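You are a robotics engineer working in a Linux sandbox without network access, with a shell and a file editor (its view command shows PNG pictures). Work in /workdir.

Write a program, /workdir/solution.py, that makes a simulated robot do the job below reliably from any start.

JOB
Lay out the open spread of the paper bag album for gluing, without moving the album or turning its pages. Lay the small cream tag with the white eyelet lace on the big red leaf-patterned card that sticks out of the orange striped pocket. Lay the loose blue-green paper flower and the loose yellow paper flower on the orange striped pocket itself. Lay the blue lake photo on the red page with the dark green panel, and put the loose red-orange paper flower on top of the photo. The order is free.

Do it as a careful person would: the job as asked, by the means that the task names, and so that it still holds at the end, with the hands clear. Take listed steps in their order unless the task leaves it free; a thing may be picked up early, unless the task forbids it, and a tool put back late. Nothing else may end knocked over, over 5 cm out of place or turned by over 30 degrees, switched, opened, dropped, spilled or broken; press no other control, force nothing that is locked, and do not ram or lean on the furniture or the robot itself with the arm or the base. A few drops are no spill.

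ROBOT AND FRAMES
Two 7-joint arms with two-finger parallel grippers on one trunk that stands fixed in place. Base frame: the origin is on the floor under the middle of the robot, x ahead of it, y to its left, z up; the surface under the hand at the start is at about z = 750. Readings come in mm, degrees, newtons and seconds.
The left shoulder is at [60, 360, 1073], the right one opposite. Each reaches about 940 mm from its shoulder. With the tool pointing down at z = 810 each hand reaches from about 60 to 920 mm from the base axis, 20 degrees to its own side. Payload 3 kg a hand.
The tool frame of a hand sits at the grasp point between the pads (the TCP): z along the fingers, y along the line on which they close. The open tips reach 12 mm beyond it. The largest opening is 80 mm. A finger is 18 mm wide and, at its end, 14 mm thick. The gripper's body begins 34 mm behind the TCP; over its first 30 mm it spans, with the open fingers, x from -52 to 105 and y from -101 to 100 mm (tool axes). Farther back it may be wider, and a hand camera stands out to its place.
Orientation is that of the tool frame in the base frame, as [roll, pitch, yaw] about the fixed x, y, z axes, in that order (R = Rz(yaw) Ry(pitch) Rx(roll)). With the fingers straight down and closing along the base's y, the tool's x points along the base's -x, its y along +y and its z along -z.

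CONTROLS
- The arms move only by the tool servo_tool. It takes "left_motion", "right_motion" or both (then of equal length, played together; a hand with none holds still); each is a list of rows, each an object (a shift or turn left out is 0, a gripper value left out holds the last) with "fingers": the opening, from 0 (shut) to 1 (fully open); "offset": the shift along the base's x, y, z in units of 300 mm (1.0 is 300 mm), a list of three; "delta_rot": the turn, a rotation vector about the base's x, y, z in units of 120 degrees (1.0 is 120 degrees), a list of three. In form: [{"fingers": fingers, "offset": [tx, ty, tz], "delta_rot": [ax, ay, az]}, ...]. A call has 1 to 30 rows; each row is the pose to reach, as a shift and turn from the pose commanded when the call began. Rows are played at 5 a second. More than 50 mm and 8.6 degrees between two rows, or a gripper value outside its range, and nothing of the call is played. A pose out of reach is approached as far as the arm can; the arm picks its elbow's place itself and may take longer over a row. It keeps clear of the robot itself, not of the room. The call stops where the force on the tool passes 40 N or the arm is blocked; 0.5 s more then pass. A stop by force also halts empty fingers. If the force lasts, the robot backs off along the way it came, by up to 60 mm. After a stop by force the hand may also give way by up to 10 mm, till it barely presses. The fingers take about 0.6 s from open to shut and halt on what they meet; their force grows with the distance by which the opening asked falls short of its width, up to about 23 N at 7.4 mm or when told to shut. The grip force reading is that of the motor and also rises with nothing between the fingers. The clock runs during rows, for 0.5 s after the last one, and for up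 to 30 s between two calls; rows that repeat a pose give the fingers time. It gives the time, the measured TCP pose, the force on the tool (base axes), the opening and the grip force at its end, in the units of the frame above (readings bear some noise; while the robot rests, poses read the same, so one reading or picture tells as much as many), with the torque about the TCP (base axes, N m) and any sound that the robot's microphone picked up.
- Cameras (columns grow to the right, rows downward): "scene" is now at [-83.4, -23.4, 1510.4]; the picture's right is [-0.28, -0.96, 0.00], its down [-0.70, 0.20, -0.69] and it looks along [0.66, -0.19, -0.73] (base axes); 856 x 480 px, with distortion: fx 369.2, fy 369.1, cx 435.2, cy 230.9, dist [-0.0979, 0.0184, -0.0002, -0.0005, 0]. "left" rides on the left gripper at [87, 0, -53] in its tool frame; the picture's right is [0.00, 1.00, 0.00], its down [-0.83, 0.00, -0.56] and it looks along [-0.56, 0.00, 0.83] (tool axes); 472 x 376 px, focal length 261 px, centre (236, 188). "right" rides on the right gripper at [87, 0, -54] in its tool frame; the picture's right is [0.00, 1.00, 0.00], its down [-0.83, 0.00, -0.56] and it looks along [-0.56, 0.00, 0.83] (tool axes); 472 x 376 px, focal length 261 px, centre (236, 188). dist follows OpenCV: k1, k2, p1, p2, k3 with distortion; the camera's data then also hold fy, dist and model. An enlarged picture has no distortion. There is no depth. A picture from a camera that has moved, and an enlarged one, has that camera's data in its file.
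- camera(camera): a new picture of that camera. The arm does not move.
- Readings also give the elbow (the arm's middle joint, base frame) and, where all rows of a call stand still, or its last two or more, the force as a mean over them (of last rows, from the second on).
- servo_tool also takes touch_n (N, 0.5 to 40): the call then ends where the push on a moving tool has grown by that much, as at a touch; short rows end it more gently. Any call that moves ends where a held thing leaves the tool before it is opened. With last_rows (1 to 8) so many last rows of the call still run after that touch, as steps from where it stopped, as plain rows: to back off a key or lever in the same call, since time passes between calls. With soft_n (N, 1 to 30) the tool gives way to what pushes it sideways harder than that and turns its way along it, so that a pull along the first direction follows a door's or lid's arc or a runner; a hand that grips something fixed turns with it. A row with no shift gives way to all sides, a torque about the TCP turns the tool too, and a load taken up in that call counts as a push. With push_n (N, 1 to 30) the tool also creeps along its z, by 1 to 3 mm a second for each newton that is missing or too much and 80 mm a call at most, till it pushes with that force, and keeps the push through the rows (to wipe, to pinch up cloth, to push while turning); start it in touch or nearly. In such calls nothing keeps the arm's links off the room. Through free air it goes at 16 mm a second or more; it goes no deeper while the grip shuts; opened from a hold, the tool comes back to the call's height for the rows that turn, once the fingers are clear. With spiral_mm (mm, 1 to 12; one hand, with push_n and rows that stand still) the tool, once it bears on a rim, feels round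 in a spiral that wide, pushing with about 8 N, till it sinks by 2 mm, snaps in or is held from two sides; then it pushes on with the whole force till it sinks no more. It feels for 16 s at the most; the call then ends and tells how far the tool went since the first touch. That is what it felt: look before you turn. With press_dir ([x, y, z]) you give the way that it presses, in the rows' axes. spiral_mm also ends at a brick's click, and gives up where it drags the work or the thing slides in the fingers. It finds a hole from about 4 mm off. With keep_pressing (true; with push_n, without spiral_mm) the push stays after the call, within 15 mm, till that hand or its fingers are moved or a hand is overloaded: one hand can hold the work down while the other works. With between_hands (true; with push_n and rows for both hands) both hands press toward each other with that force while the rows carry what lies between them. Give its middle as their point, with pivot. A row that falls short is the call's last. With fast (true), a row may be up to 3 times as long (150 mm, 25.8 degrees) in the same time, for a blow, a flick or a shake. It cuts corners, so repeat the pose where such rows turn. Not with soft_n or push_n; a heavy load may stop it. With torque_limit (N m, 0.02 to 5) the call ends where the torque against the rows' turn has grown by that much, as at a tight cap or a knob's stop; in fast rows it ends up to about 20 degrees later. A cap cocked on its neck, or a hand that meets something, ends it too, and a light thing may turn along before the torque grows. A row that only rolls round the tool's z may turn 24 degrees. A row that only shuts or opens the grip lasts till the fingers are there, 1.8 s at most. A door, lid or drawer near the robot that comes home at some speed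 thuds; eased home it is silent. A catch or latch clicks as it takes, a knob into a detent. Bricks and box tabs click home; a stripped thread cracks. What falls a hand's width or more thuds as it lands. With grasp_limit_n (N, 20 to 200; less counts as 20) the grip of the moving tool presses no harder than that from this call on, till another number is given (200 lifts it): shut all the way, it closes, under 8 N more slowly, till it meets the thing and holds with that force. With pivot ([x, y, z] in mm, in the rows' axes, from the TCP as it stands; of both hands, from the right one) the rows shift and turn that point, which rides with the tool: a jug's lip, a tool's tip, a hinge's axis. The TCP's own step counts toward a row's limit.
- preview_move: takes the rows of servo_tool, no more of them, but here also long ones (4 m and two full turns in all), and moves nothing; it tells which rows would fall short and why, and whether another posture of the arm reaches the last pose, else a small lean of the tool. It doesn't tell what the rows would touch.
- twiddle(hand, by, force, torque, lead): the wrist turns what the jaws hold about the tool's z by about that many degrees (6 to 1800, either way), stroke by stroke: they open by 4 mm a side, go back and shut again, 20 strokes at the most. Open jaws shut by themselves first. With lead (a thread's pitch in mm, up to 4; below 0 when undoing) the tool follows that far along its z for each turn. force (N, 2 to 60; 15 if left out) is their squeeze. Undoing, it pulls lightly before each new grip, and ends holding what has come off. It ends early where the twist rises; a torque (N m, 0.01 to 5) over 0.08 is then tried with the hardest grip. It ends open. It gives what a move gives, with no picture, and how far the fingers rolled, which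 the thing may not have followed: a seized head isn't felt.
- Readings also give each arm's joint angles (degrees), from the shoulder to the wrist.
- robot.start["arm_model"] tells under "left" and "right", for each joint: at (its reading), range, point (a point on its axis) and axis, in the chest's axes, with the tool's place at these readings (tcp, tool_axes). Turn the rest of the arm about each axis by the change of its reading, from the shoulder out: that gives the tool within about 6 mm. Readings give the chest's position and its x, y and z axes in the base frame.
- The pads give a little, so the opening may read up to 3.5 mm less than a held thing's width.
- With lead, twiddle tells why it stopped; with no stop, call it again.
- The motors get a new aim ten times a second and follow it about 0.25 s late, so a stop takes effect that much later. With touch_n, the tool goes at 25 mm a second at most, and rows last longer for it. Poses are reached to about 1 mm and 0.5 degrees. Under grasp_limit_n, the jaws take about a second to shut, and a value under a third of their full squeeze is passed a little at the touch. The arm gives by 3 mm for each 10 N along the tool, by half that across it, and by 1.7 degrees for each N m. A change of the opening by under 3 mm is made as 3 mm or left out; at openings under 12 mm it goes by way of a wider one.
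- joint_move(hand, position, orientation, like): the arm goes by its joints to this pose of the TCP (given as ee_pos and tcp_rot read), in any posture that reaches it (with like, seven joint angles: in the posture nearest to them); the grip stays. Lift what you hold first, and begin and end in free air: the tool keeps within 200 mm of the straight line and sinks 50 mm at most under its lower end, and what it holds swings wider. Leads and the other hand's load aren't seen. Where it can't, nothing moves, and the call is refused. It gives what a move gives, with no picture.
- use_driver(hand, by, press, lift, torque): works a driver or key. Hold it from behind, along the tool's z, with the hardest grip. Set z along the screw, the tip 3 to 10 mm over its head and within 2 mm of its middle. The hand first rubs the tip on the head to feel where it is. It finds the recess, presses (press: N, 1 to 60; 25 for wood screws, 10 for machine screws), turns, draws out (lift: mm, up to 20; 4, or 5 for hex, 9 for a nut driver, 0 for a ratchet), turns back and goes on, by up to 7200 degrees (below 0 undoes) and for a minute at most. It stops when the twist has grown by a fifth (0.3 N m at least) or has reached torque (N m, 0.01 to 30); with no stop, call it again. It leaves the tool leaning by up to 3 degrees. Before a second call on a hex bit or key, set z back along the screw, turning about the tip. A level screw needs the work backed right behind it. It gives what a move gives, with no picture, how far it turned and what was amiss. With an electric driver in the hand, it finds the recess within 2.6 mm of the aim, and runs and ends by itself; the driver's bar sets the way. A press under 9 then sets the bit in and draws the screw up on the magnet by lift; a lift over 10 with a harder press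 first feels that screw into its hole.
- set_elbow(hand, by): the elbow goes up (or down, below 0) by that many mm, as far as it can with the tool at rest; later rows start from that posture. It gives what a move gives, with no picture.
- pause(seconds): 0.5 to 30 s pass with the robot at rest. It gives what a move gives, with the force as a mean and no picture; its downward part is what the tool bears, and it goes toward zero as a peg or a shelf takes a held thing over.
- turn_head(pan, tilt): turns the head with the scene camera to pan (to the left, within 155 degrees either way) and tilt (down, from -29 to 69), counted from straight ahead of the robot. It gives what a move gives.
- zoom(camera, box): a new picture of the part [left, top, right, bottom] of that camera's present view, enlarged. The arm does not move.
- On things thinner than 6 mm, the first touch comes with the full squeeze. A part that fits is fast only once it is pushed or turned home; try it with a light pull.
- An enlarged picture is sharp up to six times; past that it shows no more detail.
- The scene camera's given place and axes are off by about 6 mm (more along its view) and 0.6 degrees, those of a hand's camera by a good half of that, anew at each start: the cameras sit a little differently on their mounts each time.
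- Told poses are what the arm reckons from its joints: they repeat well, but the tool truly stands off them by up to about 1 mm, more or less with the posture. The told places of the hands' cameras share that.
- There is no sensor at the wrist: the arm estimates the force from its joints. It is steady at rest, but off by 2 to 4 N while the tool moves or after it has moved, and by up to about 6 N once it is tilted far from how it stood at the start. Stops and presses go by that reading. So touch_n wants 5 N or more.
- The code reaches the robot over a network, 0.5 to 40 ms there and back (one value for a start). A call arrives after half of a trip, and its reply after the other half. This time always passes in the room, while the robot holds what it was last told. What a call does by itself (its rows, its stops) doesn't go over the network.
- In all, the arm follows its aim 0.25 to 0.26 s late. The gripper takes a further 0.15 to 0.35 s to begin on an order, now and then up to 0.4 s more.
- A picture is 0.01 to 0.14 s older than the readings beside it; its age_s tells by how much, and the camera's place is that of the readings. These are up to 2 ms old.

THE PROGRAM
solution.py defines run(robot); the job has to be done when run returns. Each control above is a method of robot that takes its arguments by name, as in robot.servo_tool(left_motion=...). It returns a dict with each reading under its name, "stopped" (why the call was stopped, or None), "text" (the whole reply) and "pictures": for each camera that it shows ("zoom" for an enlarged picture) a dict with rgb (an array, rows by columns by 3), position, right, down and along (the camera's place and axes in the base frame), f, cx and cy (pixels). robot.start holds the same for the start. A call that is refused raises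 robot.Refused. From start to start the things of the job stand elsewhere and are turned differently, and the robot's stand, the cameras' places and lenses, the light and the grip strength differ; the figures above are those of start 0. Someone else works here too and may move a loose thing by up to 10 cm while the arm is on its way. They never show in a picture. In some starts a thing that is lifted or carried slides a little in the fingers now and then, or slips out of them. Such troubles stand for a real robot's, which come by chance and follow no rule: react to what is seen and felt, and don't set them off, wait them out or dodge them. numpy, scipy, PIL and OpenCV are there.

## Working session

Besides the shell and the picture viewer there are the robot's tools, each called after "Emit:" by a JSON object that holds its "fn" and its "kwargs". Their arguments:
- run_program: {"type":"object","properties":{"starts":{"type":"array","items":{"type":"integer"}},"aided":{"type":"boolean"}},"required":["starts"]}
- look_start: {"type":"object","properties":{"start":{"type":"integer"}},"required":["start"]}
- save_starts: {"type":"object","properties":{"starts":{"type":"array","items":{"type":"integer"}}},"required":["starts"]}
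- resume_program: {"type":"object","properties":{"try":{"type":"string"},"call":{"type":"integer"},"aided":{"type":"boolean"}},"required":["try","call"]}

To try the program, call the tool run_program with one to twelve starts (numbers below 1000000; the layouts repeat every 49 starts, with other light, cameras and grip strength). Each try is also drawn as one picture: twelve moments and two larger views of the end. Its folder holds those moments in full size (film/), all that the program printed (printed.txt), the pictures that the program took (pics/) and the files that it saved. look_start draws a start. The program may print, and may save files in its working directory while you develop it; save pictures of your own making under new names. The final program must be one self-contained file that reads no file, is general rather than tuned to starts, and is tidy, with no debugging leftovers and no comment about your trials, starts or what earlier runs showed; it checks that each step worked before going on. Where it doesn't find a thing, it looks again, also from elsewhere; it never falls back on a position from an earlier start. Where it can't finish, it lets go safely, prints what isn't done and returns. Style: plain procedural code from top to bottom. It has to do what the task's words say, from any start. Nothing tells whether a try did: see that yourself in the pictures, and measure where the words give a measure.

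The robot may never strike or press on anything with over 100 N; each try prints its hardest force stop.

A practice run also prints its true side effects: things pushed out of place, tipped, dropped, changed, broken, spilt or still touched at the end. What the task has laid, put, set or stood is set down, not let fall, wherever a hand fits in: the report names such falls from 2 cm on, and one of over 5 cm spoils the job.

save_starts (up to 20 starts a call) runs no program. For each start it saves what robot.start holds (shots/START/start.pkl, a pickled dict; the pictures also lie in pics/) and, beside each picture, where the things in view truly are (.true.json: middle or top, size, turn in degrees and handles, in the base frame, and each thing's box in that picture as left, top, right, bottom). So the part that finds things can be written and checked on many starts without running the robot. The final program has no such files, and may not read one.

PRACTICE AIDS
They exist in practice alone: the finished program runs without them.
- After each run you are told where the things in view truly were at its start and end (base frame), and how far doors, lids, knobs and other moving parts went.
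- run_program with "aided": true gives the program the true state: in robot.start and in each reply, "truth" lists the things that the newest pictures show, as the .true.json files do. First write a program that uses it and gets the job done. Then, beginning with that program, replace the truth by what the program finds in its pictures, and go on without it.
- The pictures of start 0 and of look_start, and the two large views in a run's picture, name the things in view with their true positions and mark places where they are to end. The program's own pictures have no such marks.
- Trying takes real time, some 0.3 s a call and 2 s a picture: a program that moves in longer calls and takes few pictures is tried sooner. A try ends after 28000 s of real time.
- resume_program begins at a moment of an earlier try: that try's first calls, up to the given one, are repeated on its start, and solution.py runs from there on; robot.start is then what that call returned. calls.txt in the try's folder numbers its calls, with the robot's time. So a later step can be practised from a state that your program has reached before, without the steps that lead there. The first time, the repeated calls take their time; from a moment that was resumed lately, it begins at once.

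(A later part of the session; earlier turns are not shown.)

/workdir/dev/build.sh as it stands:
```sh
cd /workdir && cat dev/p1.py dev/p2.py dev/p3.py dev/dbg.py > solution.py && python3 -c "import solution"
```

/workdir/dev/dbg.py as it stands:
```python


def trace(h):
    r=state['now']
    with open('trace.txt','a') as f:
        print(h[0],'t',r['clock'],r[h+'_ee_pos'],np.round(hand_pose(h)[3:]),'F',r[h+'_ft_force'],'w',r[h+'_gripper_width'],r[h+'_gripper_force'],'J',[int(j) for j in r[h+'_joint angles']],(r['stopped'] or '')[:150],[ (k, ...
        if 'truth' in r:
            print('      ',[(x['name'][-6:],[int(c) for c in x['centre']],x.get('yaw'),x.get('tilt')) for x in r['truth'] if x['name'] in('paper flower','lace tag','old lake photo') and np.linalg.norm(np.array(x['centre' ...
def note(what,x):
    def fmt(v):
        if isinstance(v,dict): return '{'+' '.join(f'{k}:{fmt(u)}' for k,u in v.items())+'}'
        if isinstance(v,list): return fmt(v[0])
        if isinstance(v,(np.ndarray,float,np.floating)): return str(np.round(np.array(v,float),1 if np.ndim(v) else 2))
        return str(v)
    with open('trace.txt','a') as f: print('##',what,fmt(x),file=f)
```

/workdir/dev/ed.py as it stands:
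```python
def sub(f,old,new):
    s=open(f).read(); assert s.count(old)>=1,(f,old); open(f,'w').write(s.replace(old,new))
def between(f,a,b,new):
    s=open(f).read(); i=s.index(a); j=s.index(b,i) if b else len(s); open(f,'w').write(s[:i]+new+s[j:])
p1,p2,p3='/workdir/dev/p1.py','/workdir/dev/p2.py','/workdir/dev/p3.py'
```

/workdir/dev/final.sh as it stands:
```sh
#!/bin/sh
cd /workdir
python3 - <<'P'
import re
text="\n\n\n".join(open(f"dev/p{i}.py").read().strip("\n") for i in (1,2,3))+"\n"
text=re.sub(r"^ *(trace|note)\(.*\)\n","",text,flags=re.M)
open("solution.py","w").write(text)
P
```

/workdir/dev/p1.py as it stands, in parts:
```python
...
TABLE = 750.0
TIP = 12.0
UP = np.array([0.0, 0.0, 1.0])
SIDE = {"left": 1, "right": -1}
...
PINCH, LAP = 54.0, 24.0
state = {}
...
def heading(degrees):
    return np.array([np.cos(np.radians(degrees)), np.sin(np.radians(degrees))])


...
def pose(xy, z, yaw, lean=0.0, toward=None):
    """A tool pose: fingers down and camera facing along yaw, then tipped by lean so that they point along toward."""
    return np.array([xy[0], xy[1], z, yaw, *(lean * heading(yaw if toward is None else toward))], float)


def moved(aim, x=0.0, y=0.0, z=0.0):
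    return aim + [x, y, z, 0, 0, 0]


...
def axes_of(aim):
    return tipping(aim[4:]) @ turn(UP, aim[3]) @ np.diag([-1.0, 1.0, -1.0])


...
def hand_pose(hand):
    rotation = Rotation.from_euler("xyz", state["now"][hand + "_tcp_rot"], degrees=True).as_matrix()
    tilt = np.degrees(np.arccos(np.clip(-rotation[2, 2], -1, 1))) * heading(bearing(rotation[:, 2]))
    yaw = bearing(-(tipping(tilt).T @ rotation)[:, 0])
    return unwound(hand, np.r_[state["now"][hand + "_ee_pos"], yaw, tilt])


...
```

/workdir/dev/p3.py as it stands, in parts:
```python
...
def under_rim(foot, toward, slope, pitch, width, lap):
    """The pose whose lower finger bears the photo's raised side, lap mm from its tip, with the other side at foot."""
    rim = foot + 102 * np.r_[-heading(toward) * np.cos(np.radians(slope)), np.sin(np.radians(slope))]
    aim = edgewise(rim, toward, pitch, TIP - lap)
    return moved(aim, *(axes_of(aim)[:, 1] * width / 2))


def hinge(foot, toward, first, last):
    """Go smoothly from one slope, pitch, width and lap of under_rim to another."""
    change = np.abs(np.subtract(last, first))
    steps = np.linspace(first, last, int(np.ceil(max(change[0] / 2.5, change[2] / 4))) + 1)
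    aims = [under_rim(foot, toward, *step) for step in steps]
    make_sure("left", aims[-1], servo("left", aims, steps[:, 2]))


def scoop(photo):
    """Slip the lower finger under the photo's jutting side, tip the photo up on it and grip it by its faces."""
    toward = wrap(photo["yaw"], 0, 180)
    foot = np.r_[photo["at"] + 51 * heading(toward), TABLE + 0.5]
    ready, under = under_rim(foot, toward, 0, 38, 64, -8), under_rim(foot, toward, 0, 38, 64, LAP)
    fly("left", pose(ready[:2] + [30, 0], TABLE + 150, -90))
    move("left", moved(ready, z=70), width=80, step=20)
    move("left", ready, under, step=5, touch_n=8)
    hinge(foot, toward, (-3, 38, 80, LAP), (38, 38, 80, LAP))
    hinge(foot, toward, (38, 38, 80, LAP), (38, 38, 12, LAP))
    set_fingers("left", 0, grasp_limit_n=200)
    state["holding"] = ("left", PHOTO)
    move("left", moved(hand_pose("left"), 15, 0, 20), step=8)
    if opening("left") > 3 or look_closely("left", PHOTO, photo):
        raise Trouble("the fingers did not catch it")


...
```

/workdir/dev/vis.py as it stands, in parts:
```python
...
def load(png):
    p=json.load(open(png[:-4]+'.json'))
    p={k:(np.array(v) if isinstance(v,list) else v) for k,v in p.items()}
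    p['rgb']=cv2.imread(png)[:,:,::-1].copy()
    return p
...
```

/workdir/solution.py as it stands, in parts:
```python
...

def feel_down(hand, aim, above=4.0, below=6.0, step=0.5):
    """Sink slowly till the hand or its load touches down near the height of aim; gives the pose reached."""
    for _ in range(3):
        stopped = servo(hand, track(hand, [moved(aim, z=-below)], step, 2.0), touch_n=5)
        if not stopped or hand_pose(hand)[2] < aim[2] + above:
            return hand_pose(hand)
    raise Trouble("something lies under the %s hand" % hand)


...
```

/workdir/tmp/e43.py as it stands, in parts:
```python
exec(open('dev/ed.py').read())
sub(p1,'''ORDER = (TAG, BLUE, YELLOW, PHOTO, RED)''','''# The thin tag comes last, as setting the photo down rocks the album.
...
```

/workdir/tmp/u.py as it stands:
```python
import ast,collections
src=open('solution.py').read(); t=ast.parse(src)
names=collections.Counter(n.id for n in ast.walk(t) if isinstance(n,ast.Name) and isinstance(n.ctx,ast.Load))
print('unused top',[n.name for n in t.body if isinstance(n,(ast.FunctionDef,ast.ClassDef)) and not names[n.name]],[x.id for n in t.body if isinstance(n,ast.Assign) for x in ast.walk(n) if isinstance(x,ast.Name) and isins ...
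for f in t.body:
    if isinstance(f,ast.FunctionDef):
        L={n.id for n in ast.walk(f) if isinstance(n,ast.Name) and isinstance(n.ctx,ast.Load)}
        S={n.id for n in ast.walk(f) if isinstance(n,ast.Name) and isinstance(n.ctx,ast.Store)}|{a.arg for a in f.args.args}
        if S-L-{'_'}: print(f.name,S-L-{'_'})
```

```bash
cd /workdir && cat > tmp/probe.py <<'E'

def rows_for(hand, aims):
    origin=hand_pose(hand); rows=[]
    for aim in aims:
        spin = Rotation.from_matrix(axes_of(aim) @ axes_of(origin).T).as_rotvec(degrees=True)
        rows.append({"offset": ((aim - origin)[:3] / 300).tolist(), "delta_rot": (spin / 120).tolist(), "fingers":1.0})
    return rows
def run(robot):
    import re
    state.update({"robot": robot, "now": robot.start})
    if "arm_model" not in robot.start:
        import pickle; robot.start.update({k:v for k,v in pickle.load(open('/workdir/shots/0/start.pkl','rb')).items() if k in('arm_model',)})
    f=open('grid.txt','w')
    def go(x,toward,pitch,lap,gap,y=32):
        foot=np.r_[np.array([x,y])+51*heading(toward),750.5]
        w=80-2*gap
        ready, under = under_rim(foot, toward, 0, pitch, w, -8), under_rim(foot, toward, 0, pitch, w, lap)
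        way=[pose(ready[:2]+[30,0],900,toward-90),moved(ready,z=70),moved(ready,z=20)]+list(np.linspace(ready,under,5))
        r=robot.preview_move(left_motion=rows_for("left",way))
        print(x,toward,pitch,lap,gap,np.round(ready[:3]),np.round(under[:3]),r["text"][:150].replace("\n"," "),'|',repr(r.get('left hand would fall short'))[:30],file=f,flush=True)
    for x in (300,305,310,315,320,325,330): go(x,0,38,24,8)
    for x in (279,290,300):
      for pitch in (54,58,62,66):
        for lap,gap in ((14,4),(14,8),(20,4),(20,8),(24,8)): go(x,0,pitch,lap,gap)
    raise RuntimeError("probe only")
E
cat dev/p1.py dev/p2.py dev/p3.py dev/dbg.py tmp/probe.py > solution.py
```

```text
(no output)
```

Emit:
{"fn": "resume_program", "kwargs": {"try": "044_start45", "call": 113}}

```text
start 45: the program crashed; ended at 183 s after 67 calls; force stops 0; side effects: none; picture: runs/048_start45/film.png
truly, at the start (base frame, mm): paper flower middle [446.0, -97.0, 752.0], turned 173.0 degrees; striped album page middle [710.0, -133.0, 782.0], turned to -0.0 degrees (shut 0.0, open 180.0); lace tag middle [436.0, -353.0, 751.0], turned 178.0 degrees; floral pull-out card middle [754.0, -212.0, 784.0], turned -66.0 degrees; old lake photo middle [461.0, 296.0, 750.0], turned -84.0 degrees; red album page middle [644.0, 13.0, 766.0], turned to 180.5 degrees (shut 0.0, open 180.0); paper flower middle [346.0, -151.0, 752.0], turned 140.0 degrees; paper flower middle [468.0, 58.0, 752.0], turned 29.0 degrees; album tie middle [659.0, -257.0, 753.0]; eyelet lace middle [382.0, -354.0, 754.0], its own corners [[409.0, -340.0, 759.0], [359.0, -336.0, 754.0], [353.0, -365.0, 755.0], [409.0, -370.0, 757.0]], 72% lying open; album tie middle [678.0, -280.0, 753.0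]; grid craft mat middle [709.0, -279.0, 751.0], turned -90.0 degrees; olive album page middle [707.0, -133.0, 773.0], turned to -0.0 degrees (shut 0.0, open 180.0); brown album page middle [708.0, -133.0, 764.0], turned to -0.0 degrees (shut 0.0, open 180.0); paper bag album middle [706.0, -130.0, 767.0], turned -66.0 degrees; journal card middle [635.0, 29.0, 766.0], turned 114.0 degrees
truly, at the end (base frame, mm): paper flower middle [731.0, -113.0, 790.0], turned 159.0 degrees; striped album page middle [710.0, -133.0, 782.0], turned to -0.0 degrees (shut 0.0, open 180.0); lace tag middle [741.0, -195.0, 786.0], turned -154.0 degrees; floral pull-out card middle [754.0, -212.0, 784.0], turned -66.0 degrees; old lake photo middle [279.0, 32.0, 750.0], turned 0.0 degrees; red album page middle [644.0, 13.0, 766.0], turned to 180.5 degrees (shut 0.0, open 180.0); paper flower middle [686.0, -133.0, 790.0], turned 124.0 degrees; paper flower middle [468.0, 58.0, 752.0], turned 29.0 degrees; rubber stamp middle [575.0, -575.0, 764.0], turned -84.0 degrees; rubber stamp middle [635.0, -572.0, 764.0], turned -95.0 degrees; embosser crank middle [597.0, -840.0, 867.0], turned to 0.0 degrees (shut 0.0, open 1800.0); journal card middle [635.0, 29.0, 766.0], turned 114.0 degrees; album cover middle [642.0, 13.0, 756.0], turned to 180.5 degrees (shut 0.0, open 180.0); ink pad lid middle [725.0, -575.0, 764.0], turned -90.0 degrees; ink pad middle [725.0, -575.0, 757.0], turned -90.0 degrees; album tie middle [643.0, 131.0, 752.0]
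truly, parts that move: striped album page turns from 0 (shut) to 180 (open) degrees: -0 at the start, -0 to -0 on the way, -0 at the end; red album page turns from 0 (shut) to 180 (open) degrees: 180.5 at the start, 180.5 to 180.5 on the way, 180.5 at the end; olive album page turns from 0 (shut) to 180 (open) degrees: -0 at the start, -0 to -0 on the way, -0 at the end; brown album page turns from 0 (shut) to 180 (open) degrees: -0 at the start, -0 to -0 on the way, -0 at the end; embosser crank turns from 0 (shut) to 1800 (open) degrees: 0 at the start, 0 to 0 on the way, 0 at the end; album cover turns from 0 (shut) to 180 (open) degrees: 180.5 at the start, 180.5 to 180.5 on the way, 180.5 at the end
Traceback (most recent call last):
  File "solution.py", line 1129, in run
    raise RuntimeError("probe only")
RuntimeError: probe only
```

```bash
cd /workdir && cat runs/048_start45/grid.txt | sed 's/left hand would fall short//; s/the arm would meet the robot.s body/BODY/; s/another posture.*|/|/' | cut -c1-170
```

```text
300 0 38 24 8 [253.  32. 788.] [278.  32. 768.] : row 4, 5, 6, 7, 8 (row 4: BODY; short by 10.0 mm and 0.0 degrees; no clear posture reaches  | "row 4, 5, 6, 7, 8 (row 4:
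305 0 38 24 8 [258.  32. 788.] [283.  32. 768.] : row 4, 5, 6, 7, 8 (row 4: BODY; short by 9.0 mm and 0.0 degrees; no clear posture reaches t | "row 4, 5, 6, 7, 8 (row 4:
310 0 38 24 8 [263.  32. 788.] [288.  32. 768.] : row 4, 5, 6, 7, 8 (row 4: BODY; short by 5.0 mm and 0.0 degrees; no clear posture reaches t | "row 4, 5, 6, 7, 8 (row 4:
315 0 38 24 8 [268.  32. 788.] [293.  32. 768.] : row 5, 6, 7, 8 (row 5: BODY; short by 7.0 mm and 0.0 degrees; no clear posture reaches the  | "row 5, 6, 7, 8 (row 5: th
320 0 38 24 8 [273.  32. 788.] [298.  32. 768.] : row 7, 8 (row 7: BODY; short by 3.0 mm and 0.0 degrees; no clear posture reaches the last p | "row 7, 8 (row 7: the arm 
325 0 38 24 8 [278.  32. 788.] [303.  32. 768.] every row is in reach | None
330 0 38 24 8 [283.  32. 788.] [308.  32. 768.] every row is in reach | None
279 0 54 14 4 [245.  32. 788.] [258.  32. 770.] every row is in reach | None
279 0 54 14 8 [242.  32. 785.] [255.  32. 768.] : row 8 (row 8: BODY; short by 4.0 mm and 0.0 degrees; no clear posture reaches the last pose | "row 8 (row 8: the arm wou
279 0 54 20 4 [245.  32. 788.] [262.  32. 765.] : row 8 (row 8: BODY; short by 7.0 mm and 0.0 degrees; no clear posture reaches the last pose | "row 8 (row 8: the arm wou
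279 0 54 20 8 [242.  32. 785.] [259.  32. 763.] : row 7, 8 (row 7: BODY; short by 3.0 mm and 0.0 degrees; no clear posture reaches the last p | "row 7, 8 (row 7: the arm 
279 0 54 24 8 [242.  32. 785.] [261.  32. 760.] : row 7, 8 (row 7: BODY; short by 7.0 mm and 0.0 degrees; no clear posture reaches the last p | "row 7, 8 (row 7: the arm 
279 0 58 14 4 [248.  32. 787.] [260.  32. 768.] every row is in reach | None
279 0 58 14 8 [245.  32. 784.] [256.  32. 766.] every row is in reach | None
279 0 58 20 4 [248.  32. 787.] [263.  32. 763.] every row is in reach | None
279 0 58 20 8 [245.  32. 784.] [259.  32. 761.] : row 8 (row 8: BODY; short by 4.0 mm and 0.0 degrees; no clear posture reaches the last pose | "row 8 (row 8: the arm wou
279 0 58 24 8 [245.  32. 784.] [261.  32. 757.] : row 8 (row 8: BODY; short by 9.0 mm and 0.0 degrees; no clear posture reaches the last pose | "row 8 (row 8: the arm wou
279 0 62 14 4 [250.  32. 785.] [261.  32. 766.] every row is in reach | None
279 0 62 14 8 [247.  32. 783.] [257.  32. 764.] every row is in reach | None
279 0 62 20 4 [250.  32. 785.] [264.  32. 760.] every row is in reach | None
279 0 62 20 8 [247.  32. 783.] [260.  32. 758.] every row is in reach | None
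279 0 62 24 8 [247.  32. 783.] [262.  32. 755.] every row is in reach | None
279 0 66 14 4 [253.  32. 783.] [262.  32. 763.] every row is in reach | None
279 0 66 14 8 [249.  32. 782.] [258.  32. 762.] every row is in reach | None
279 0 66 20 4 [253.  32. 783.] [264.  32. 758.] every row is in reach | None
279 0 66 20 8 [249.  32. 782.] [260.  32. 756.] every row is in reach | None
279 0 66 24 8 [249.  32. 782.] [262.  32. 753.] every row is in reach | None
290 0 54 14 4 [256.  32. 788.] [269.  32. 770.] every row is in reach | None
290 0 54 14 8 [253.  32. 785.] [266.  32. 768.] every row is in reach | None
290 0 54 20 4 [256.  32. 788.] [273.  32. 765.] every row is in reach | None
290 0 54 20 8 [253.  32. 785.] [270.  32. 763.] : row 8 (row 8: BODY; short by 9.0 mm and 0.0 degrees; no clear posture reaches the last pose | "row 8 (row 8: the arm wou
290 0 54 24 8 [253.  32. 785.] [272.  32. 760.] : row 7, 8 (row 7: BODY; short by 5.0 mm and 0.0 degrees; no clear posture reaches the last p | "row 7, 8 (row 7: the arm 
290 0 58 14 4 [259.  32. 787.] [271.  32. 768.] every row is in reach | None
290 0 58 14 8 [256.  32. 784.] [267.  32. 766.] every row is in reach | None
290 0 58 20 4 [259.  32. 787.] [274.  32. 763.] every row is in reach | None
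290 0 58 20 8 [256.  32. 784.] [270.  32. 761.] every row is in reach | None
290 0 58 24 8 [256.  32. 784.] [272.  32. 757.] every row is in reach | None
290 0 62 14 4 [261.  32. 785.] [272.  32. 766.] every row is in reach | None
290 0 62 14 8 [258.  32. 783.] [268.  32. 764.] every row is in reach | None
290 0 62 20 4 [261.  32. 785.] [275.  32. 760.] every row is in reach | None
290 0 62 20 8 [258.  32. 783.] [271.  32. 758.] every row is in reach | None
290 0 62 24 8 [258.  32. 783.] [273.  32. 755.] every row is in reach | None
290 0 66 14 4 [264.  32. 783.] [273.  32. 763.] every row is in reach | None
290 0 66 14 8 [260.  32. 782.] [269.  32. 762.] every row is in reach | None
290 0 66 20 4 [264.  32. 783.] [275.  32. 758.] every row is in reach | None
290 0 66 20 8 [260.  32. 782.] [271.  32. 756.] every row is in reach | None
290 0 66 24 8 [260.  32. 782.] [273.  32. 753.] every row is in reach | None
300 0 54 14 4 [266.  32. 788.] [279.  32. 770.] every row is in reach | None
300 0 54 14 8 [263.  32. 785.] [276.  32. 768.] every row is in reach | None
300 0 54 20 4 [266.  32. 788.] [283.  32. 765.] every row is in reach | None
300 0 54 20 8 [263.  32. 785.] [280.  32. 763.] every row is in reach | None
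300 0 54 24 8 [263.  32. 785.] [282.  32. 760.] every row is in reach | None
300 0 58 14 4 [269.  32. 787.] [281.  32. 768.] every row is in reach | None
300 0 58 14 8 [266.  32. 784.] [277.  32. 766.] every row is in reach | None
300 0 58 20 4 [269.  32. 787.] [284.  32. 763.] every row is in reach | None
300 0 58 20 8 [266.  32. 784.] [280.  32. 761.] every row is in reach | None
300 0 58 24 8 [266.  32. 784.] [282.  32. 757.] every row is in reach | None
300 0 62 14 4 [271.  32. 785.] [282.  32. 766.] every row is in reach | None
300 0 62 14 8 [268.  32. 783.] [278.  32. 764.] every row is in reach | None
300 0 62 20 4 [271.  32. 785.] [285.  32. 760.] every row is in reach | None
300 0 62 20 8 [268.  32. 783.] [281.  32. 758.] every row is in reach | None
300 0 62 24 8 [268.  32. 783.] [283.  32. 755.] every row is in reach | None
300 0 66 14 4 [274.  32. 783.] [283.  32. 763.] every row is in reach | None
300 0 66 14 8 [270.  32. 782.] [279.  32. 762.] every row is in reach | None
300 0 66 20 4 [274.  32. 783.] [285.  32. 758.] every row is in reach | None
300 0 66 20 8 [270.  32. 782.] [281.  32. 756.] every row is in reach | None
300 0 66 24 8 [270.  32. 782.] [283.  32. 753.] every row is in reach | None
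```

```bash
cd /workdir && python3 - <<'E'
exec(open('dev/ed.py').read())
sub(p3,'''    ready, under = under_rim(foot, toward, 0, 38, 64, -8), under_rim(foot, toward, 0, 38, 64, LAP)
''','''    # Where the gripper's body has no room between the table and the robot's stand, it comes in steeply.
    pitch = 38 if photo["at"][0] > STAND_FRONT + 160 else 63
    ready, under = under_rim(foot, toward, 0, pitch, 64, -8), under_rim(foot, toward, 0, pitch, 64, LAP)
''')
sub(p3,'hinge(foot, toward, (-3, 38, 80, LAP), (38, 38, 80, LAP))','hinge(foot, toward, (-3, pitch, 80, LAP), (38, 38, 80, LAP))')
sub(p1,'TIP = 12.0\n','STAND_FRONT = 160.0\nTIP = 12.0\n')
E
sh dev/build.sh
```

```text
(no output)
```

Emit:
{"fn": "run_program", "kwargs": {"starts": [45,48], "aided": true}}

```text
start 45: the program ran to its end; ended at 255 s after 145 calls; force stops 2, the hardest at 40 N; side effects: none; picture: runs/049_start45/film.png
truly, at the start (base frame, mm): paper flower middle [446.0, -97.0, 752.0], turned 173.0 degrees; striped album page middle [710.0, -133.0, 782.0], turned to -0.0 degrees (shut 0.0, open 180.0); lace tag middle [436.0, -353.0, 751.0], turned 178.0 degrees; floral pull-out card middle [754.0, -212.0, 784.0], turned -66.0 degrees; old lake photo middle [461.0, 296.0, 750.0], turned -84.0 degrees; red album page middle [644.0, 13.0, 766.0], turned to 180.5 degrees (shut 0.0, open 180.0); paper flower middle [346.0, -151.0, 752.0], turned 140.0 degrees; paper flower middle [468.0, 58.0, 752.0], turned 29.0 degrees; album tie middle [659.0, -257.0, 753.0]; eyelet lace middle [382.0, -354.0, 754.0], its own corners [[409.0, -340.0, 759.0], [359.0, -336.0, 754.0], [353.0, -365.0, 755.0], [409.0, -370.0, 757.0]], 72% lying open; album tie middle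 [678.0, -280.0, 753.0]; grid craft mat middle [709.0, -279.0, 751.0], turned -90.0 degrees; olive album page middle [707.0, -133.0, 773.0], turned to -0.0 degrees (shut 0.0, open 180.0); brown album page middle [708.0, -133.0, 764.0], turned to -0.0 degrees (shut 0.0, open 180.0); paper bag album middle [706.0, -130.0, 767.0], turned -66.0 degrees; journal card middle [635.0, 29.0, 766.0], turned 114.0 degrees
truly, at the end (base frame, mm): paper flower middle [731.0, -114.0, 790.0], turned 159.0 degrees; striped album page middle [710.0, -133.0, 782.0], turned to -0.0 degrees (shut 0.0, open 180.0); lace tag middle [739.0, -197.0, 786.0], turned -155.0 degrees; floral pull-out card middle [754.0, -211.0, 784.0], turned -66.0 degrees; old lake photo middle [641.0, 9.0, 769.0], turned -67.0 degrees; red album page middle [643.0, 13.0, 766.0], turned to 180.5 degrees (shut 0.0, open 180.0); paper flower middle [687.0, -132.0, 790.0], turned 124.0 degrees; paper flower middle [646.0, 8.0, 772.0], turned 64.0 degrees; colored pencil middle [385.0, 634.0, 753.0], turned -117.0 degrees; colored pencil middle [398.0, 701.0, 753.0], turned -103.0 degrees; rubber stamp middle [575.0, -575.0, 764.0], turned -84.0 degrees; torn blotted tag middle [578.0, 515.0, 750.0], turned -76.0 degrees; colored pencil middle [406.0, 744.0, 753.0], turned -97.0 degrees; rubber stamp middle [635.0, -572.0, 764.0], turned -95.0 degrees; chipboard tag middle [585.0, 380.0, 750.0], turned -2.0 degrees; hole punch lever middle [737.0, 510.0, 825.0], turned to -0.0 degrees (shut 0.0, open 22.0)
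truly, parts that move: striped album page turns from 0 (shut) to 180 (open) degrees: -0 at the start, -0 to -0 on the way, -0 at the end; red album page turns from 0 (shut) to 180 (open) degrees: 180.5 at the start, 180.5 to 180.5 on the way, 180.5 at the end; olive album page turns from 0 (shut) to 180 (open) degrees: -0 at the start, -0 to -0 on the way, -0 at the end; brown album page turns from 0 (shut) to 180 (open) degrees: -0 at the start, -0 to -0 on the way, -0 at the end; album cover turns from 0 (shut) to 180 (open) degrees: 180.5 at the start, 180 to 180.5 on the way, 180.5 at the end; hole punch lever turns from 0 (shut) to 22 (open) degrees: -0 at the start, -0 to -0 on the way, -0 at the end
All five things lie in their places.

start 48: the program ran to its end; ended at 299 s after 181 calls; force stops 1, the hardest at 40 N; side effects: none; picture: runs/049_start48/film.png
truly, at the start (base frame, mm): paper flower middle [393.0, -116.0, 752.0], turned -21.0 degrees; striped album page middle [760.0, -33.0, 782.0], turned to -0.0 degrees (shut 0.0, open 180.0); lace tag middle [376.0, -227.0, 751.0], turned 48.0 degrees; floral pull-out card middle [804.0, -112.0, 784.0], turned -66.0 degrees; old lake photo middle [383.0, 18.0, 750.0], turned -178.0 degrees; red album page middle [694.0, 113.0, 766.0], turned to 180.5 degrees (shut 0.0, open 180.0); paper flower middle [513.0, -233.0, 752.0], turned -138.0 degrees; paper flower middle [561.0, 141.0, 752.0], turned -133.0 degrees; journal card middle [685.0, 129.0, 766.0], turned 114.0 degrees; album cover middle [692.0, 113.0, 756.0], turned to 180.5 degrees (shut 0.0, open 180.0); album tie middle [693.0, 231.0, 752.0]; album tie middle [712.0, 223.0, 752.0]; eyelet lace middle [410.0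, -186.0, 754.0], its own corners [[403.0, -215.0, 759.0], [439.0, -180.0, 754.0], [420.0, -157.0, 755.0], [380.0, -196.0, 757.0]], 72% lying open; chipboard card middle [645.0, 345.0, 750.0], turned -87.0 degrees; rubber stamp middle [625.0, -475.0, 764.0], turned -84.0 degrees; olive album page middle [757.0, -33.0, 773.0], turned to -0.0 degrees (shut 0.0, open 180.0)
truly, at the end (base frame, mm): paper flower middle [774.0, -14.0, 790.0], turned -47.0 degrees; striped album page middle [760.0, -33.0, 782.0], turned to -0.0 degrees (shut 0.0, open 180.0); lace tag middle [788.0, -105.0, 786.0], turned -163.0 degrees; floral pull-out card middle [804.0, -111.0, 784.0], turned -66.0 degrees; old lake photo middle [686.0, 108.0, 769.0], turned 113.0 degrees; red album page middle [694.0, 113.0, 766.0], turned to 180.5 degrees (shut 0.0, open 180.0); paper flower middle [726.0, -34.0, 790.0], turned -110.0 degrees; paper flower middle [686.0, 106.0, 772.0], turned -111.0 degrees; colored pencil middle [435.0, 734.0, 753.0], turned -117.0 degrees; rubber stamp middle [625.0, -475.0, 764.0], turned -84.0 degrees; embosser crank middle [647.0, -740.0, 867.0], turned to 0.0 degrees (shut 0.0, open 1800.0); torn blotted tag middle [628.0, 615.0, 750.0], turned -76.0 degrees; chipboard tag middle [635.0, 480.0, 750.0], turned -2.0 degrees; colored pencil middle [448.0, 801.0, 753.0], turned -103.0 degrees; rubber stamp middle [685.0, -472.0, 764.0], turned -95.0 degrees; colored pencil middle [456.0, 844.0, 753.0], turned -97.0 degrees
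truly, parts that move: striped album page turns from 0 (shut) to 180 (open) degrees: -0 at the start, -0 to -0 on the way, -0 at the end; red album page turns from 0 (shut) to 180 (open) degrees: 180.5 at the start, 180.5 to 180.5 on the way, 180.5 at the end; album cover turns from 0 (shut) to 180 (open) degrees: 180.5 at the start, 180.1 to 180.5 on the way, 180.5 at the end; olive album page turns from 0 (shut) to 180 (open) degrees: -0 at the start, -0 to -0 on the way, -0 at the end; embosser crank turns from 0 (shut) to 1800 (open) degrees: 0 at the start, 0 to 0 on the way, 0 at the end; brown album page turns from 0 (shut) to 180 (open) degrees: -0 at the start, -0 to -0 on the way, -0 at the end
photo: it slipped out of the fingers
All five things lie in their places.
```

```bash
cd /workdir && grep -n -i "force\|40 N" runs/049_start45/trace.txt | cut -c1-330; echo; grep -n -i "force\|40 N\|left the" runs/049_start48/trace.txt | cut -c1-330; n=$(grep -n "edge" runs/049_start45/trace.txt | tail -1 | cut -d: -f1); awk -v n=$n 'NR>n+30 && NR<n+125' runs/049_start45/trace.txt | cut -c1-190 | tail -62
```

```text
39:r t 47.9 [446.6, -97.2, 762.3] [35. -0. -0.] F [1.3, 0.4, -1.4] w 51.9 0.2 J [33, 25, 0, 141, 0, 13, 0] stopped in row 19 (right hand): the force on the tool changed by as much as was asked; the commanded pose now lies on the row's line, as far along as  
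71:r t 74.4 [346.5, -151.0, 762.3] [36. -0. -0.] F [2.2, -0.4, -0.4] w 51.9 0.1 J [36, 17, 0, 160, 0, 2, 0] stopped in row 18 (right hand): the force on the tool passed its limit at 40 N (the readings are from after the stop); the commanded pose is now the m 
105:l t 106.5 [459.8, 295.1, 762.9] [-174.   -0.    0.] F [0.5, -0.3, 3.1] w 64.1 0.1 J [17, 20, -5, 152, 14, 7, -175] stopped in row 13 (left hand): the force on the tool changed by as much as was asked; the commanded pose now lies on the row's line, as far along as t 
125:l t 133.4 [345.6, 24.2, 762.8] [-4.  0.  0.] F [0.2, -0.8, 0.7] w 40.0 0.0 J [85, 27, -27, 142, 45, 17, 12] stopped in row 17 (left hand): the force on the tool changed by as much as was asked; the commanded pose now lies on the row's line, as far along as t 
159:l t 175.9 [629.3, 31.7, 838.8] [-157.   17.  -39.] F [-1.3, 2.5, 2.4] w 0.3 32.0 J [-39, 74, 63, 112, -87, 17, -87] stopped in row 20 (left hand): the force on the tool changed by as much as was asked; the commanded pose now lies on the row's line, as far along as t 
185:l t 205.8 [467.5, 57.9, 762.1] [-37.   0.   0.] F [0.1, 0.3, 1.9] w 51.9 0.1 J [36, 28, 0, 133, 0, 17, 0] stopped in row 20 (left hand): the force on the tool changed by as much as was asked; the commanded pose now lies on the row's line, as far along as t 
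217:r t 231.4 [387.4, -352.5, 763.5] [-0. -8.  0.] F [1.2, -0.7, -1.4] w 45.8 0.0 J [1, 14, 0, 161, 0, 12, 0] stopped in row 18 (right hand): the force on the tool passed its limit at 40 N (the readings are from after the stop); the commanded pose is now the m 

39:r t 44.2 [392.9, -115.6, 762.0] [66.  0.  0.] F [-0.3, 1.4, 2.0] w 52.1 0.0 J [35, 21, 0, 151, -1, 7, -29] stopped in row 18 (right hand): the force on the tool changed by as much as was asked; the commanded pose now lies on the row's line, as far along as  
81:r t 77.5 [554.7, -174.3, 761.7] [20.  0. -0.] F [-0.7, 0.8, 1.5] w 52.4 0.0 J [20, 30, 0, 129, -1, 19, 1] stopped in row 22 (right hand): the force on the tool changed by as much as was asked; the commanded pose now lies on the row's line, as far along as  
115:l t 107.6 [395.4, 17.9, 763.4] [ 2. -0.  0.] F [-0.4, 1.8, 1.1] w 40.0 0.0 J [54, 26, -7, 138, 12, 15, 38] stopped in row 14 (left hand): the force on the tool changed by as much as was asked; the commanded pose now lies on the row's line, as far along as t 
141:l t 137.0 [454.0, 50.1, 862.7] [-90.  22.   0.] F [-0.3, 1.4, 1.1] w 0.0 19.5 J [39, 12, -4, 142, -57, 13, 0] stopped in row 7 (left hand): the held thing left the tool; the commanded pose is now the measured one 
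159:l t 153.9 [451.1, 45.1, 763.3] [-91.  -0.   0.] F [-0.4, 1.4, 1.0] w 64.4 0.0 J [37, 28, 1, 134, -1, 17, -50] stopped in row 14 (left hand): the force on the tool changed by as much as was asked; the commanded pose now lies on the row's line, as far along as t 
175:l t 168.8 [408.8, 20.0, 763.2] [-0.  0. -0.] F [-1.4, 1.1, -1.1] w 40.3 0.0 J [51, 27, -5, 137, 9, 15, 36] stopped in row 14 (left hand): the force on the tool changed by as much as was asked; the commanded pose now lies on the row's line, as far along as t 
209:l t 212.8 [677.7, 128.4, 839.2] [-157.   17.  -39.] F [-1.4, 0.7, 3.1] w 0.6 24.8 J [-51, 81, 68, 111, -77, 25, -108] stopped in row 22 (left hand): the force on the tool changed by as much as was asked; the commanded pose now lies on the row's line, as far along as t 
235:l t 242.8 [561.8, 141.2, 762.3] [-24.   0.  -0.] F [-1.4, 0.3, -1.3] w 52.1 0.1 J [21, 32, 2, 125, -2, 21, 1] stopped in row 18 (left hand): the force on the tool changed by as much as was asked; the commanded pose now lies on the row's line, as far along as t 
274:r t 275.4 [410.0, -187.6, 763.4] [225.   0.   0.] F [0.0, 1.5, 1.4] w 45.9 0.1 J [19, 19, 3, 154, -11, 5, -190] stopped in row 18 (right hand): the force on the tool passed its limit at 40 N (the readings are from after the stop); the commanded pose is now the m 
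l t 175.9 [629.3, 31.7, 838.8] [-157.   17.  -39.] F [-1.3, 2.5, 2.4] w 0.3 32.0 J [-39, 74, 63, 112, -87, 17, -87] stopped in row 20 (left hand): the force on the tool changed by as much as
       [(' photo', [643, 4, 806], -67.0, 47)]
l t 178.1 [629.2, 31.7, 840.8] [-157.   17.  -39.] F [-0.9, 1.3, 0.0] w 0.3 32.0 J [-39, 74, 63, 112, -86, 17, -87]  
       [(' photo', [642, 5, 808], -67.0, 48)]
l t 182.2 [641.1, 4.1, 867.7] [-157.   16.  -38.] F [-0.8, 1.5, -1.2] w 79.8 0.0 J [-35, 73, 65, 109, -82, 20, -88]  
       [(' photo', [645, 0, 806], -67.0, 46)]
l t 185.9 [628.5, 33.0, 810.2] [-157.   14.  -34.] F [0.3, 0.6, -0.1] w 79.8 0.0 J [-36, 74, 60, 110, -84, 21, -88]  
       [(' photo', [641, 9, 769], -67.0, 1)]
l t 188.2 [619.6, 55.8, 810.5] [-157.   14.  -34.] F [-0.6, 0.2, -0.3] w 79.8 0.0 J [-40, 73, 61, 113, -85, 20, -88]  
       [(' photo', [641, 9, 769], -67.0, 1)]
l t 189.6 [606.7, 84.2, 890.0] [-157.   14.  -34.] F [-0.7, 1.1, -1.7] w 79.8 0.0 J [-50, 66, 70, 123, -77, 25, -92]  
       []
l t 191.9 [606.2, 83.6, 900.1] [-137.    0.   -0.] F [-0.1, -0.1, -0.2] w 79.8 0.1 J [-33, 53, 70, 109, -57, 63, -75]  
       []
l t 194.8 [399.9, 540.2, 1019.6] [25.  0. -0.] F [0.6, -0.5, -1.2] w 79.8 0.0 J [-28, -25, 0, 152, 0, 52, -3]  
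       []
## survey {blue-green flower:{at:[ 735.2 -112.2] score:0.99 on:788.0} yellow flower:{at:[ 692.6 -131.1] score:0.92 on:788.0} photo:{at:[645.6   8.6] yaw:-66.04 size:[99.9 75.5] filled:0.87 o
## plan {hand:left grasp:[474.5  57.  762.5 -36.2   0.   -0. ] release:[645.6   8.6 783.   -1.9   0.   -0. ] cost:0.0}
l t 198.8 [474.4, 56.4, 879.2] [-36.  -0.  -0.] F [0.5, 0.9, -0.4] w 79.8 0.0 J [36, 12, 0, 134, 0, 33, 0]  
       [('flower', [468, 58, 752], 29.0, 0)]
## look {red-orange flower:{at:[467.5  58. ] score:0.97}}
l t 200.2 [467.3, 58.5, 791.6] [-37.   0.  -0.] F [-0.5, 0.1, -0.4] w 51.9 0.0 J [36, 24, 0, 135, 0, 20, 0]  
       [('flower', [468, 58, 752], 29.0, 0)]
## look {red-orange flower:{at:[469.3  57.8] score:0.96}}
l t 201.4 [467.8, 58.7, 769.0] [-37.  -0.  -0.] F [0.0, -0.2, 1.2] w 51.9 0.1 J [36, 27, 0, 133, 0, 18, 0]  
       [('flower', [468, 58, 752], 29.0, 0)]
l t 205.8 [467.5, 57.9, 762.1] [-37.   0.   0.] F [0.1, 0.3, 1.9] w 51.9 0.1 J [36, 28, 0, 133, 0, 17, 0] stopped in row 20 (left hand): the force on the tool changed by as much as was asked
       [('flower', [468, 58, 752], 29.0, 0)]
l t 206.6 [467.5, 57.8, 762.1] [-37.   0.   0.] F [0.1, 0.5, 2.2] w 51.9 0.1 J [36, 28, 0, 133, 0, 17, 0]  
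       [('flower', [468, 58, 752], 29.0, 0)]
l t 208.1 [467.5, 57.8, 762.1] [-37.   0.   0.] F [0.2, 0.3, 1.9] w 33.9 18.9 J [36, 28, 0, 133, 0, 17, 0]  
       [('flower', [468, 57, 753], 30.0, 0)]
l t 209.6 [467.4, 57.8, 808.2] [-37.   0.   0.] F [1.5, 0.4, -1.1] w 33.9 18.7 J [36, 21, 0, 135, 0, 22, 0]  
       [('flower', [468, 57, 799], 30.0, 0)]
l t 212.1 [645.6, 9.7, 807.8] [-2. -0. -0.] F [-0.4, 0.3, -0.2] w 33.9 18.7 J [36, 43, -6, 94, 6, 42, 25]  
       [(' photo', [641, 9, 769], -67.0, 1), ('flower', [646, 9, 798], 64.0, 0)]
l t 213.0 [645.9, 7.6, 789.9] [-2. -0. -0.] F [0.2, -0.1, 1.6] w 33.9 18.9 J [36, 45, -5, 93, 6, 40, 25]  
       [(' photo', [641, 9, 769], -67.0, 1), ('flower', [646, 7, 780], 64.0, 0)]
l t 214.9 [645.4, 8.3, 782.5] [-2.  0.  0.] F [0.1, 0.0, 1.1] w 33.9 18.4 J [36, 46, -5, 93, 6, 40, 25]  
       [(' photo', [641, 9, 769], -67.0, 1), ('flower', [646, 8, 773], 64.0, 0)]
l t 215.9 [645.4, 8.3, 782.6] [-2.  0.  0.] F [0.1, -0.1, 1.1] w 46.1 0.1 J [36, 46, -5, 93, 6, 40, 25]  
       [(' photo', [641, 9, 769], -67.0, 1), ('flower', [646, 8, 772], 64.0, 0)]
l t 217.0 [645.6, 8.4, 812.6] [-2.  0.  0.] F [0.0, 0.1, -1.9] w 46.1 0.0 J [36, 43, -6, 94, 5, 42, 25]  
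       [(' photo', [641, 9, 769], -67.0, 1), ('flower', [646, 8, 772], 64.0, 0)]
l t 218.1 [645.7, 8.7, 880.1] [-2.  0.  0.] F [-0.5, -0.5, 0.0] w 46.1 0.1 J [36, 36, -6, 95, 5, 48, 26]  
       [(' photo', [641, 9, 769], -67.0, 1), ('flower', [646, 8, 772], 64.0, 0)]
l t 220.7 [399.4, 540.3, 1019.8] [25.  0.  0.] F [0.4, -0.3, 0.1] w 46.1 0.1 J [-27, -25, 0, 152, 0, 52, -3]  
       []
## survey {blue-green flower:{at:[ 735.2 -112.2] score:0.99 on:788.0} yellow flower:{at:[ 692.5 -131.4] score:0.93 on:788.0} photo:{at:[645.6   8.3] yaw:-66.37 size:[100.7  75.7] filled:0.68
## plan {hand:right grasp:[ 389.3 -351.6  763.     0.     0.     0. ] release:[ 754.8 -203.9  895.    12.7    0.     0. ] cost:0.0}
r t 224.7 [389.4, -351.9, 879.7] [ -0. -12.  -0.] F [1.8, -0.4, 0.2] w 45.8 0.0 J [1, -9, 0, 160, 0, 40, 1]  
       []
## look {tag:{at:[ 441.3 -352.2] yaw:0.0 lace:[ 387.3 -352.1] score:1047.65 neat:True}}
r t 226.2 [387.4, -351.5, 792.7] [ 0. -8. -0.] F [2.4, -0.4, -0.6] w 45.8 0.1 J [1, 7, 0, 162, 0, 17, 0]  
       [('ce tag', [436, -353, 751], 178.0, 0)]
## look {tag:{at:[ 446.4 -351.3] yaw:-2.49 lace:[ 392.3 -352.4] score:1167.25 neat:True}}
r t 227.5 [386.8, -352.3, 771.3] [ 0. -8. -0.] F [0.6, -0.2, -1.6] w 45.8 0.0 J [1, 12, 0, 161, 0, 13, 0]  
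       [('ce tag', [436, -353, 751], 178.0, 0)]
r t 231.4 [387.4, -352.5, 763.5] [-0. -8.  0.] F [1.2, -0.7, -1.4] w 45.8 0.0 J [1, 14, 0, 161, 0, 12, 0] stopped in row 18 (right hand): the force on the tool passed its limit at 40 N (the 
       [('ce tag', [436, -353, 751], 178.0, 0)]
r t 232.1 [387.4, -352.3, 764.5] [-0. -8.  0.] F [0.7, -0.8, -1.4] w 45.8 0.1 J [1, 14, 0, 161, 0, 12, 0]  
       [('ce tag', [436, -353, 751], 178.0, 0)]
```

View /workdir/runs/049_start45/film.png

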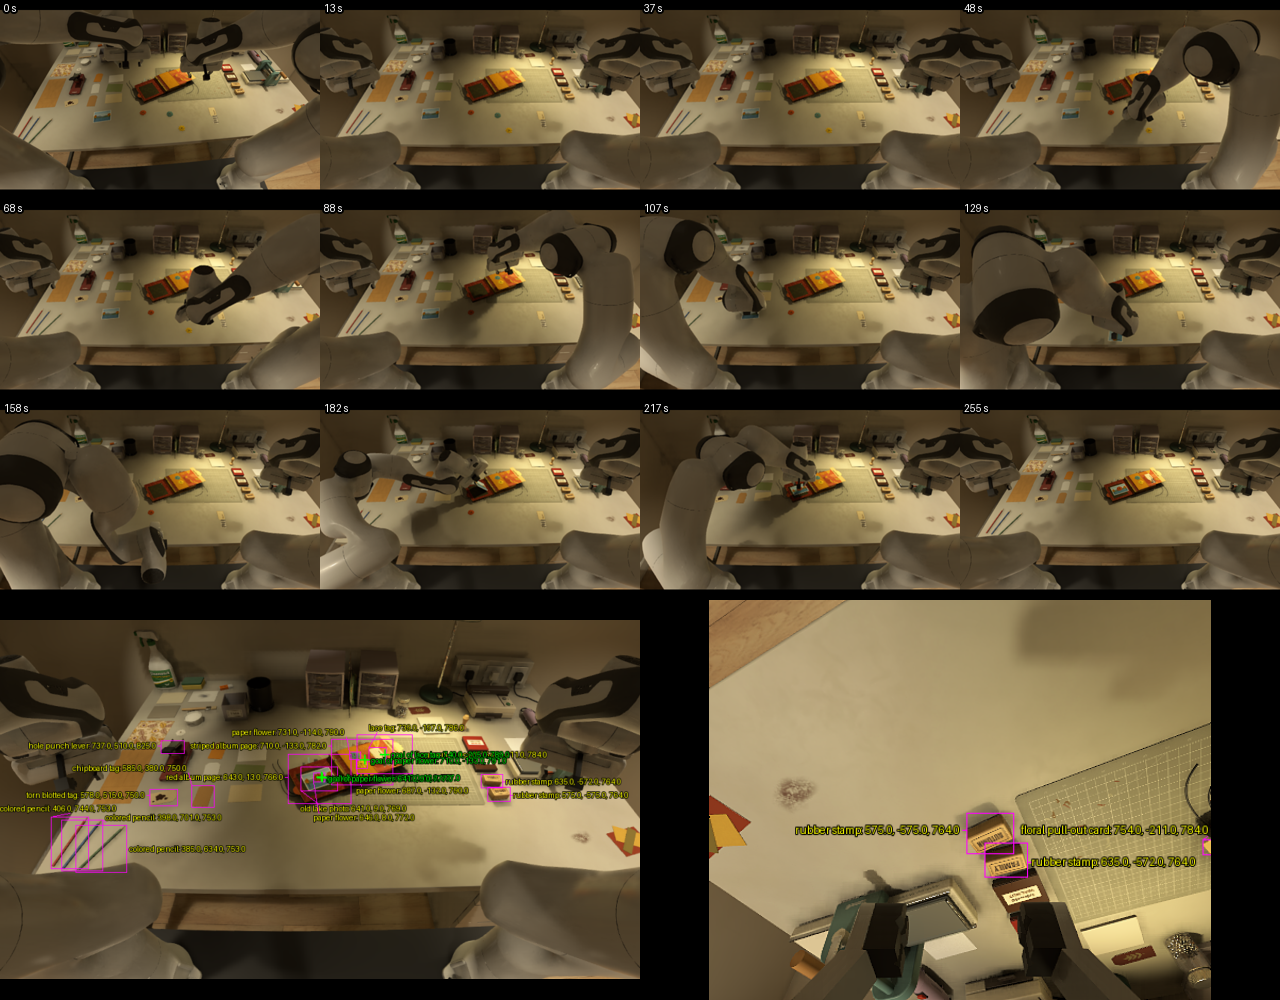

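```bash
cd /workdir && sed -n 125,158p runs/049_start45/trace.txt | cut -c1-150; echo; sed -n 125,146p runs/049_start48/trace.txt | cut -c1-150
```

```text
l t 133.4 [345.6, 24.2, 762.8] [-4.  0.  0.] F [0.2, -0.8, 0.7] w 40.0 0.0 J [85, 27, -27, 142, 45, 17, 12] stopped in row 17 (left hand): the force o
       [(' photo', [335, 27, 750], -4.0, 0), ('flower', [468, 58, 752], 29.0, 0)]
l t 134.4 [345.8, 24.0, 762.6] [-4. -0. -0.] F [-1.3, 1.6, 12.0] w 40.0 0.1 J [85, 27, -27, 142, 45, 17, 12]  
       [(' photo', [335, 26, 750], -4.0, 0), ('flower', [468, 58, 752], 29.0, 0)]
l t 137.7 [293.9, 24.8, 762.8] [ 0.  0. -0.] F [4.5, -0.5, 11.3] w 40.0 0.0 J [90, 24, -25, 148, 48, 13, 19]  
       [(' photo', [284, 26, 750], 0.0, 0)]
l t 138.8 [292.2, 25.8, 788.9] [ 0. -0. -0.] F [0.4, -0.1, -0.7] w 40.0 0.1 J [95, 19, -32, 150, 40, 16, 25]  
       [(' photo', [283, 26, 750], 0.0, 0)]
l t 140.2 [292.3, 25.9, 879.8] [ 0. -0. -0.] F [0.3, 0.0, 0.6] w 40.0 0.0 J [111, -3, -57, 154, -6, 27, 60]  
       []
## look {photo:{at:[284.7  25.8] yaw:0.0 size:[99. 72.] filled:0.89}}
l t 143.2 [283.1, 25.9, 900.1] [-90.  -0.  -0.] F [0.6, 0.2, -0.3] w 40.0 0.1 J [56, -6, 0, 155, 0, 30, -33]  
       []
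l t 144.6 [253.5, 25.7, 852.3] [-90.  27.   0.] F [-1.1, 1.0, 0.5] w 80.0 0.1 J [49, 0, 11, 157, -72, 25, 39]  
       [(' photo', [283, 26, 750], 0.0, 0)]
l t 149.3 [267.6, 26.0, 754.7] [-90.  27.   0.] F [-0.9, 0.6, 0.7] w 80.0 0.1 J [48, 22, 8, 147, -99, 25, 63]  
       [(' photo', [283, 26, 750], 0.0, 0)]
l t 153.4 [288.4, 25.8, 837.4] [-90.  52.  -0.] F [-2.7, 1.8, -1.2] w 80.0 0.0 J [56, 9, 12, 154, -98, 49, 68]  
       [(' photo', [299, 27, 781], 0.0, 37)]
l t 157.5 [269.1, 26.0, 810.8] [-90.  52.   0.] F [-1.7, 2.4, 0.6] w 11.9 0.1 J [57, 14, 14, 152, -97, 52, 72]  
       [(' photo', [302, 27, 780], 0.0, 36)]
l t 158.6 [269.1, 26.1, 810.7] [-90.  52.   0.] F [-1.7, 2.4, 0.6] w 0.3 32.3 J [57, 14, 14, 152, -97, 52, 72]  
       [(' photo', [304, 27, 783], 0.0, 38)]
l t 160.0 [284.6, 25.7, 830.3] [-90.  52.   0.] F [-3.5, 1.6, -1.4] w 0.3 32.0 J [56, 10, 13, 153, -97, 50, 69]  
       [(' photo', [320, 27, 803], 0.0, 38)]
## look {photo:None}
l t 161.9 [401.8, 49.5, 862.0] [-90.  22.  -0.] F [-2.0, 1.6, -0.9] w 0.3 32.1 J [36, 7, 2, 148, -64, 15, 10]  
       [(' photo', [419, 50, 821], -1.0, 68), ('flower', [468, 58, 752], 29.0, 0)]
l t 164.7 [401.8, 50.2, 862.6] [-90.  22.  -0.] F [-0.3, 0.3, -0.1] w 0.3 32.0 J [-42, 52, 83, 146, -96, 60, 18]  
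       [(' photo', [419, 51, 821], -1.0, 68), ('flower', [468, 58, 752], 29.0, 0)]
l t 170.2 [629.6, 31.9, 866.6] [-157.   16.  -39.] F [-2.1, 0.3, 0.1] w 0.3 31.5 J [-41, 73, 66, 113, -84, 19, -88]  
       [(' photo', [643, 5, 834], -67.0, 48)]
l t 171.3 [629.4, 31.6, 855.0] [-157.   16.  -38.] F [0.2, 1.3, 1.0] w 0.3 31.8 J [-40, 73, 64, 113, -85, 19, -87]  
       [(' photo', [642, 5, 822], -67.0, 48)]

## look {photo:{at:[336.5  18.5] yaw:0.0 size:[95. 71.] filled:0.88}}
l t 117.1 [319.3, 18.7, 900.4] [-90.  -0.  -0.] F [-0.6, 0.8, 0.5] w 40.0 0.0 J [61, -2, -8, 150, 0, 31, -37]  
       []
l t 119.3 [289.5, 18.5, 857.8] [-90.  52.  -0.] F [1.3, 2.5, 2.2] w 80.1 0.1 J [64, 5, 4, 154, -94, 48, 64]  
       [(' photo', [335, 18, 750], -180.0, 0)]
l t 124.0 [315.0, 18.3, 768.0] [-90.  52.   0.] F [0.2, 1.6, 1.9] w 80.1 0.0 J [64, 24, 1, 145, -106, 49, 77]  
       [(' photo', [335, 18, 750], -180.0, 0)]
l t 128.1 [341.4, 18.8, 837.5] [-90.  52.   0.] F [-0.2, 1.3, 0.7] w 80.1 0.0 J [61, 12, 0, 149, -102, 45, 66]  
       [(' photo', [349, 18, 781], 180.0, 38)]
l t 132.2 [319.8, 18.3, 810.6] [-90.  52.   0.] F [0.3, 1.6, 1.8] w 12.0 0.0 J [63, 16, 1, 148, -103, 47, 71]  
       [(' photo', [353, 18, 780], -180.0, 36)]
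l t 133.4 [319.7, 18.3, 810.6] [-90.  52.   0.] F [0.4, 1.6, 1.6] w 0.6 24.8 J [63, 16, 1, 148, -103, 47, 71]  
       [(' photo', [355, 18, 783], -180.0, 38)]
l t 134.7 [334.9, 18.3, 830.5] [-90.  52.   0.] F [0.4, 1.3, 0.3] w 0.6 25.0 J [61, 13, 0, 149, -102, 46, 67]  
       [(' photo', [370, 18, 803], -180.0, 38)]
## look {photo:None}
l t 137.0 [454.0, 50.1, 862.7] [-90.  22.   0.] F [-0.3, 1.4, 1.1] w 0.0 19.5 J [39, 12, -4, 142, -57, 13, 0] stopped in row 7 (left hand): the held t
       [(' photo', [450, 46, 750], 179.0, 0)]
l t 137.9 [454.0, 50.2, 899.6] [-90.  22.   0.] F [0.4, 0.0, 0.2] w 0.0 18.8 J [37, 5, -1, 144, -47, 17, -9]  
       []
l t 140.5 [399.6, 540.0, 1019.6] [25.  0.  0.] F [-0.7, 0.5, 0.4] w 0.0 18.7 J [-27, -25, 0, 152, 0, 52, -3]  
       []
```

```bash
cd /workdir && python3 - <<'E'
exec(open('dev/ed.py').read())
sub(p1,'def feel_down(hand, aim, above=4.0, below=6.0, step=0.5):','def feel_down(hand, aim, above=4.0, below=6.0, step=0.3):')
E
sh dev/final.sh; awk 'length>120' solution.py; python3 tmp/u.py; python3 -c "import solution"; cp solution.py tmp/final_c.py
```

```text
unused top ['run'] []
```

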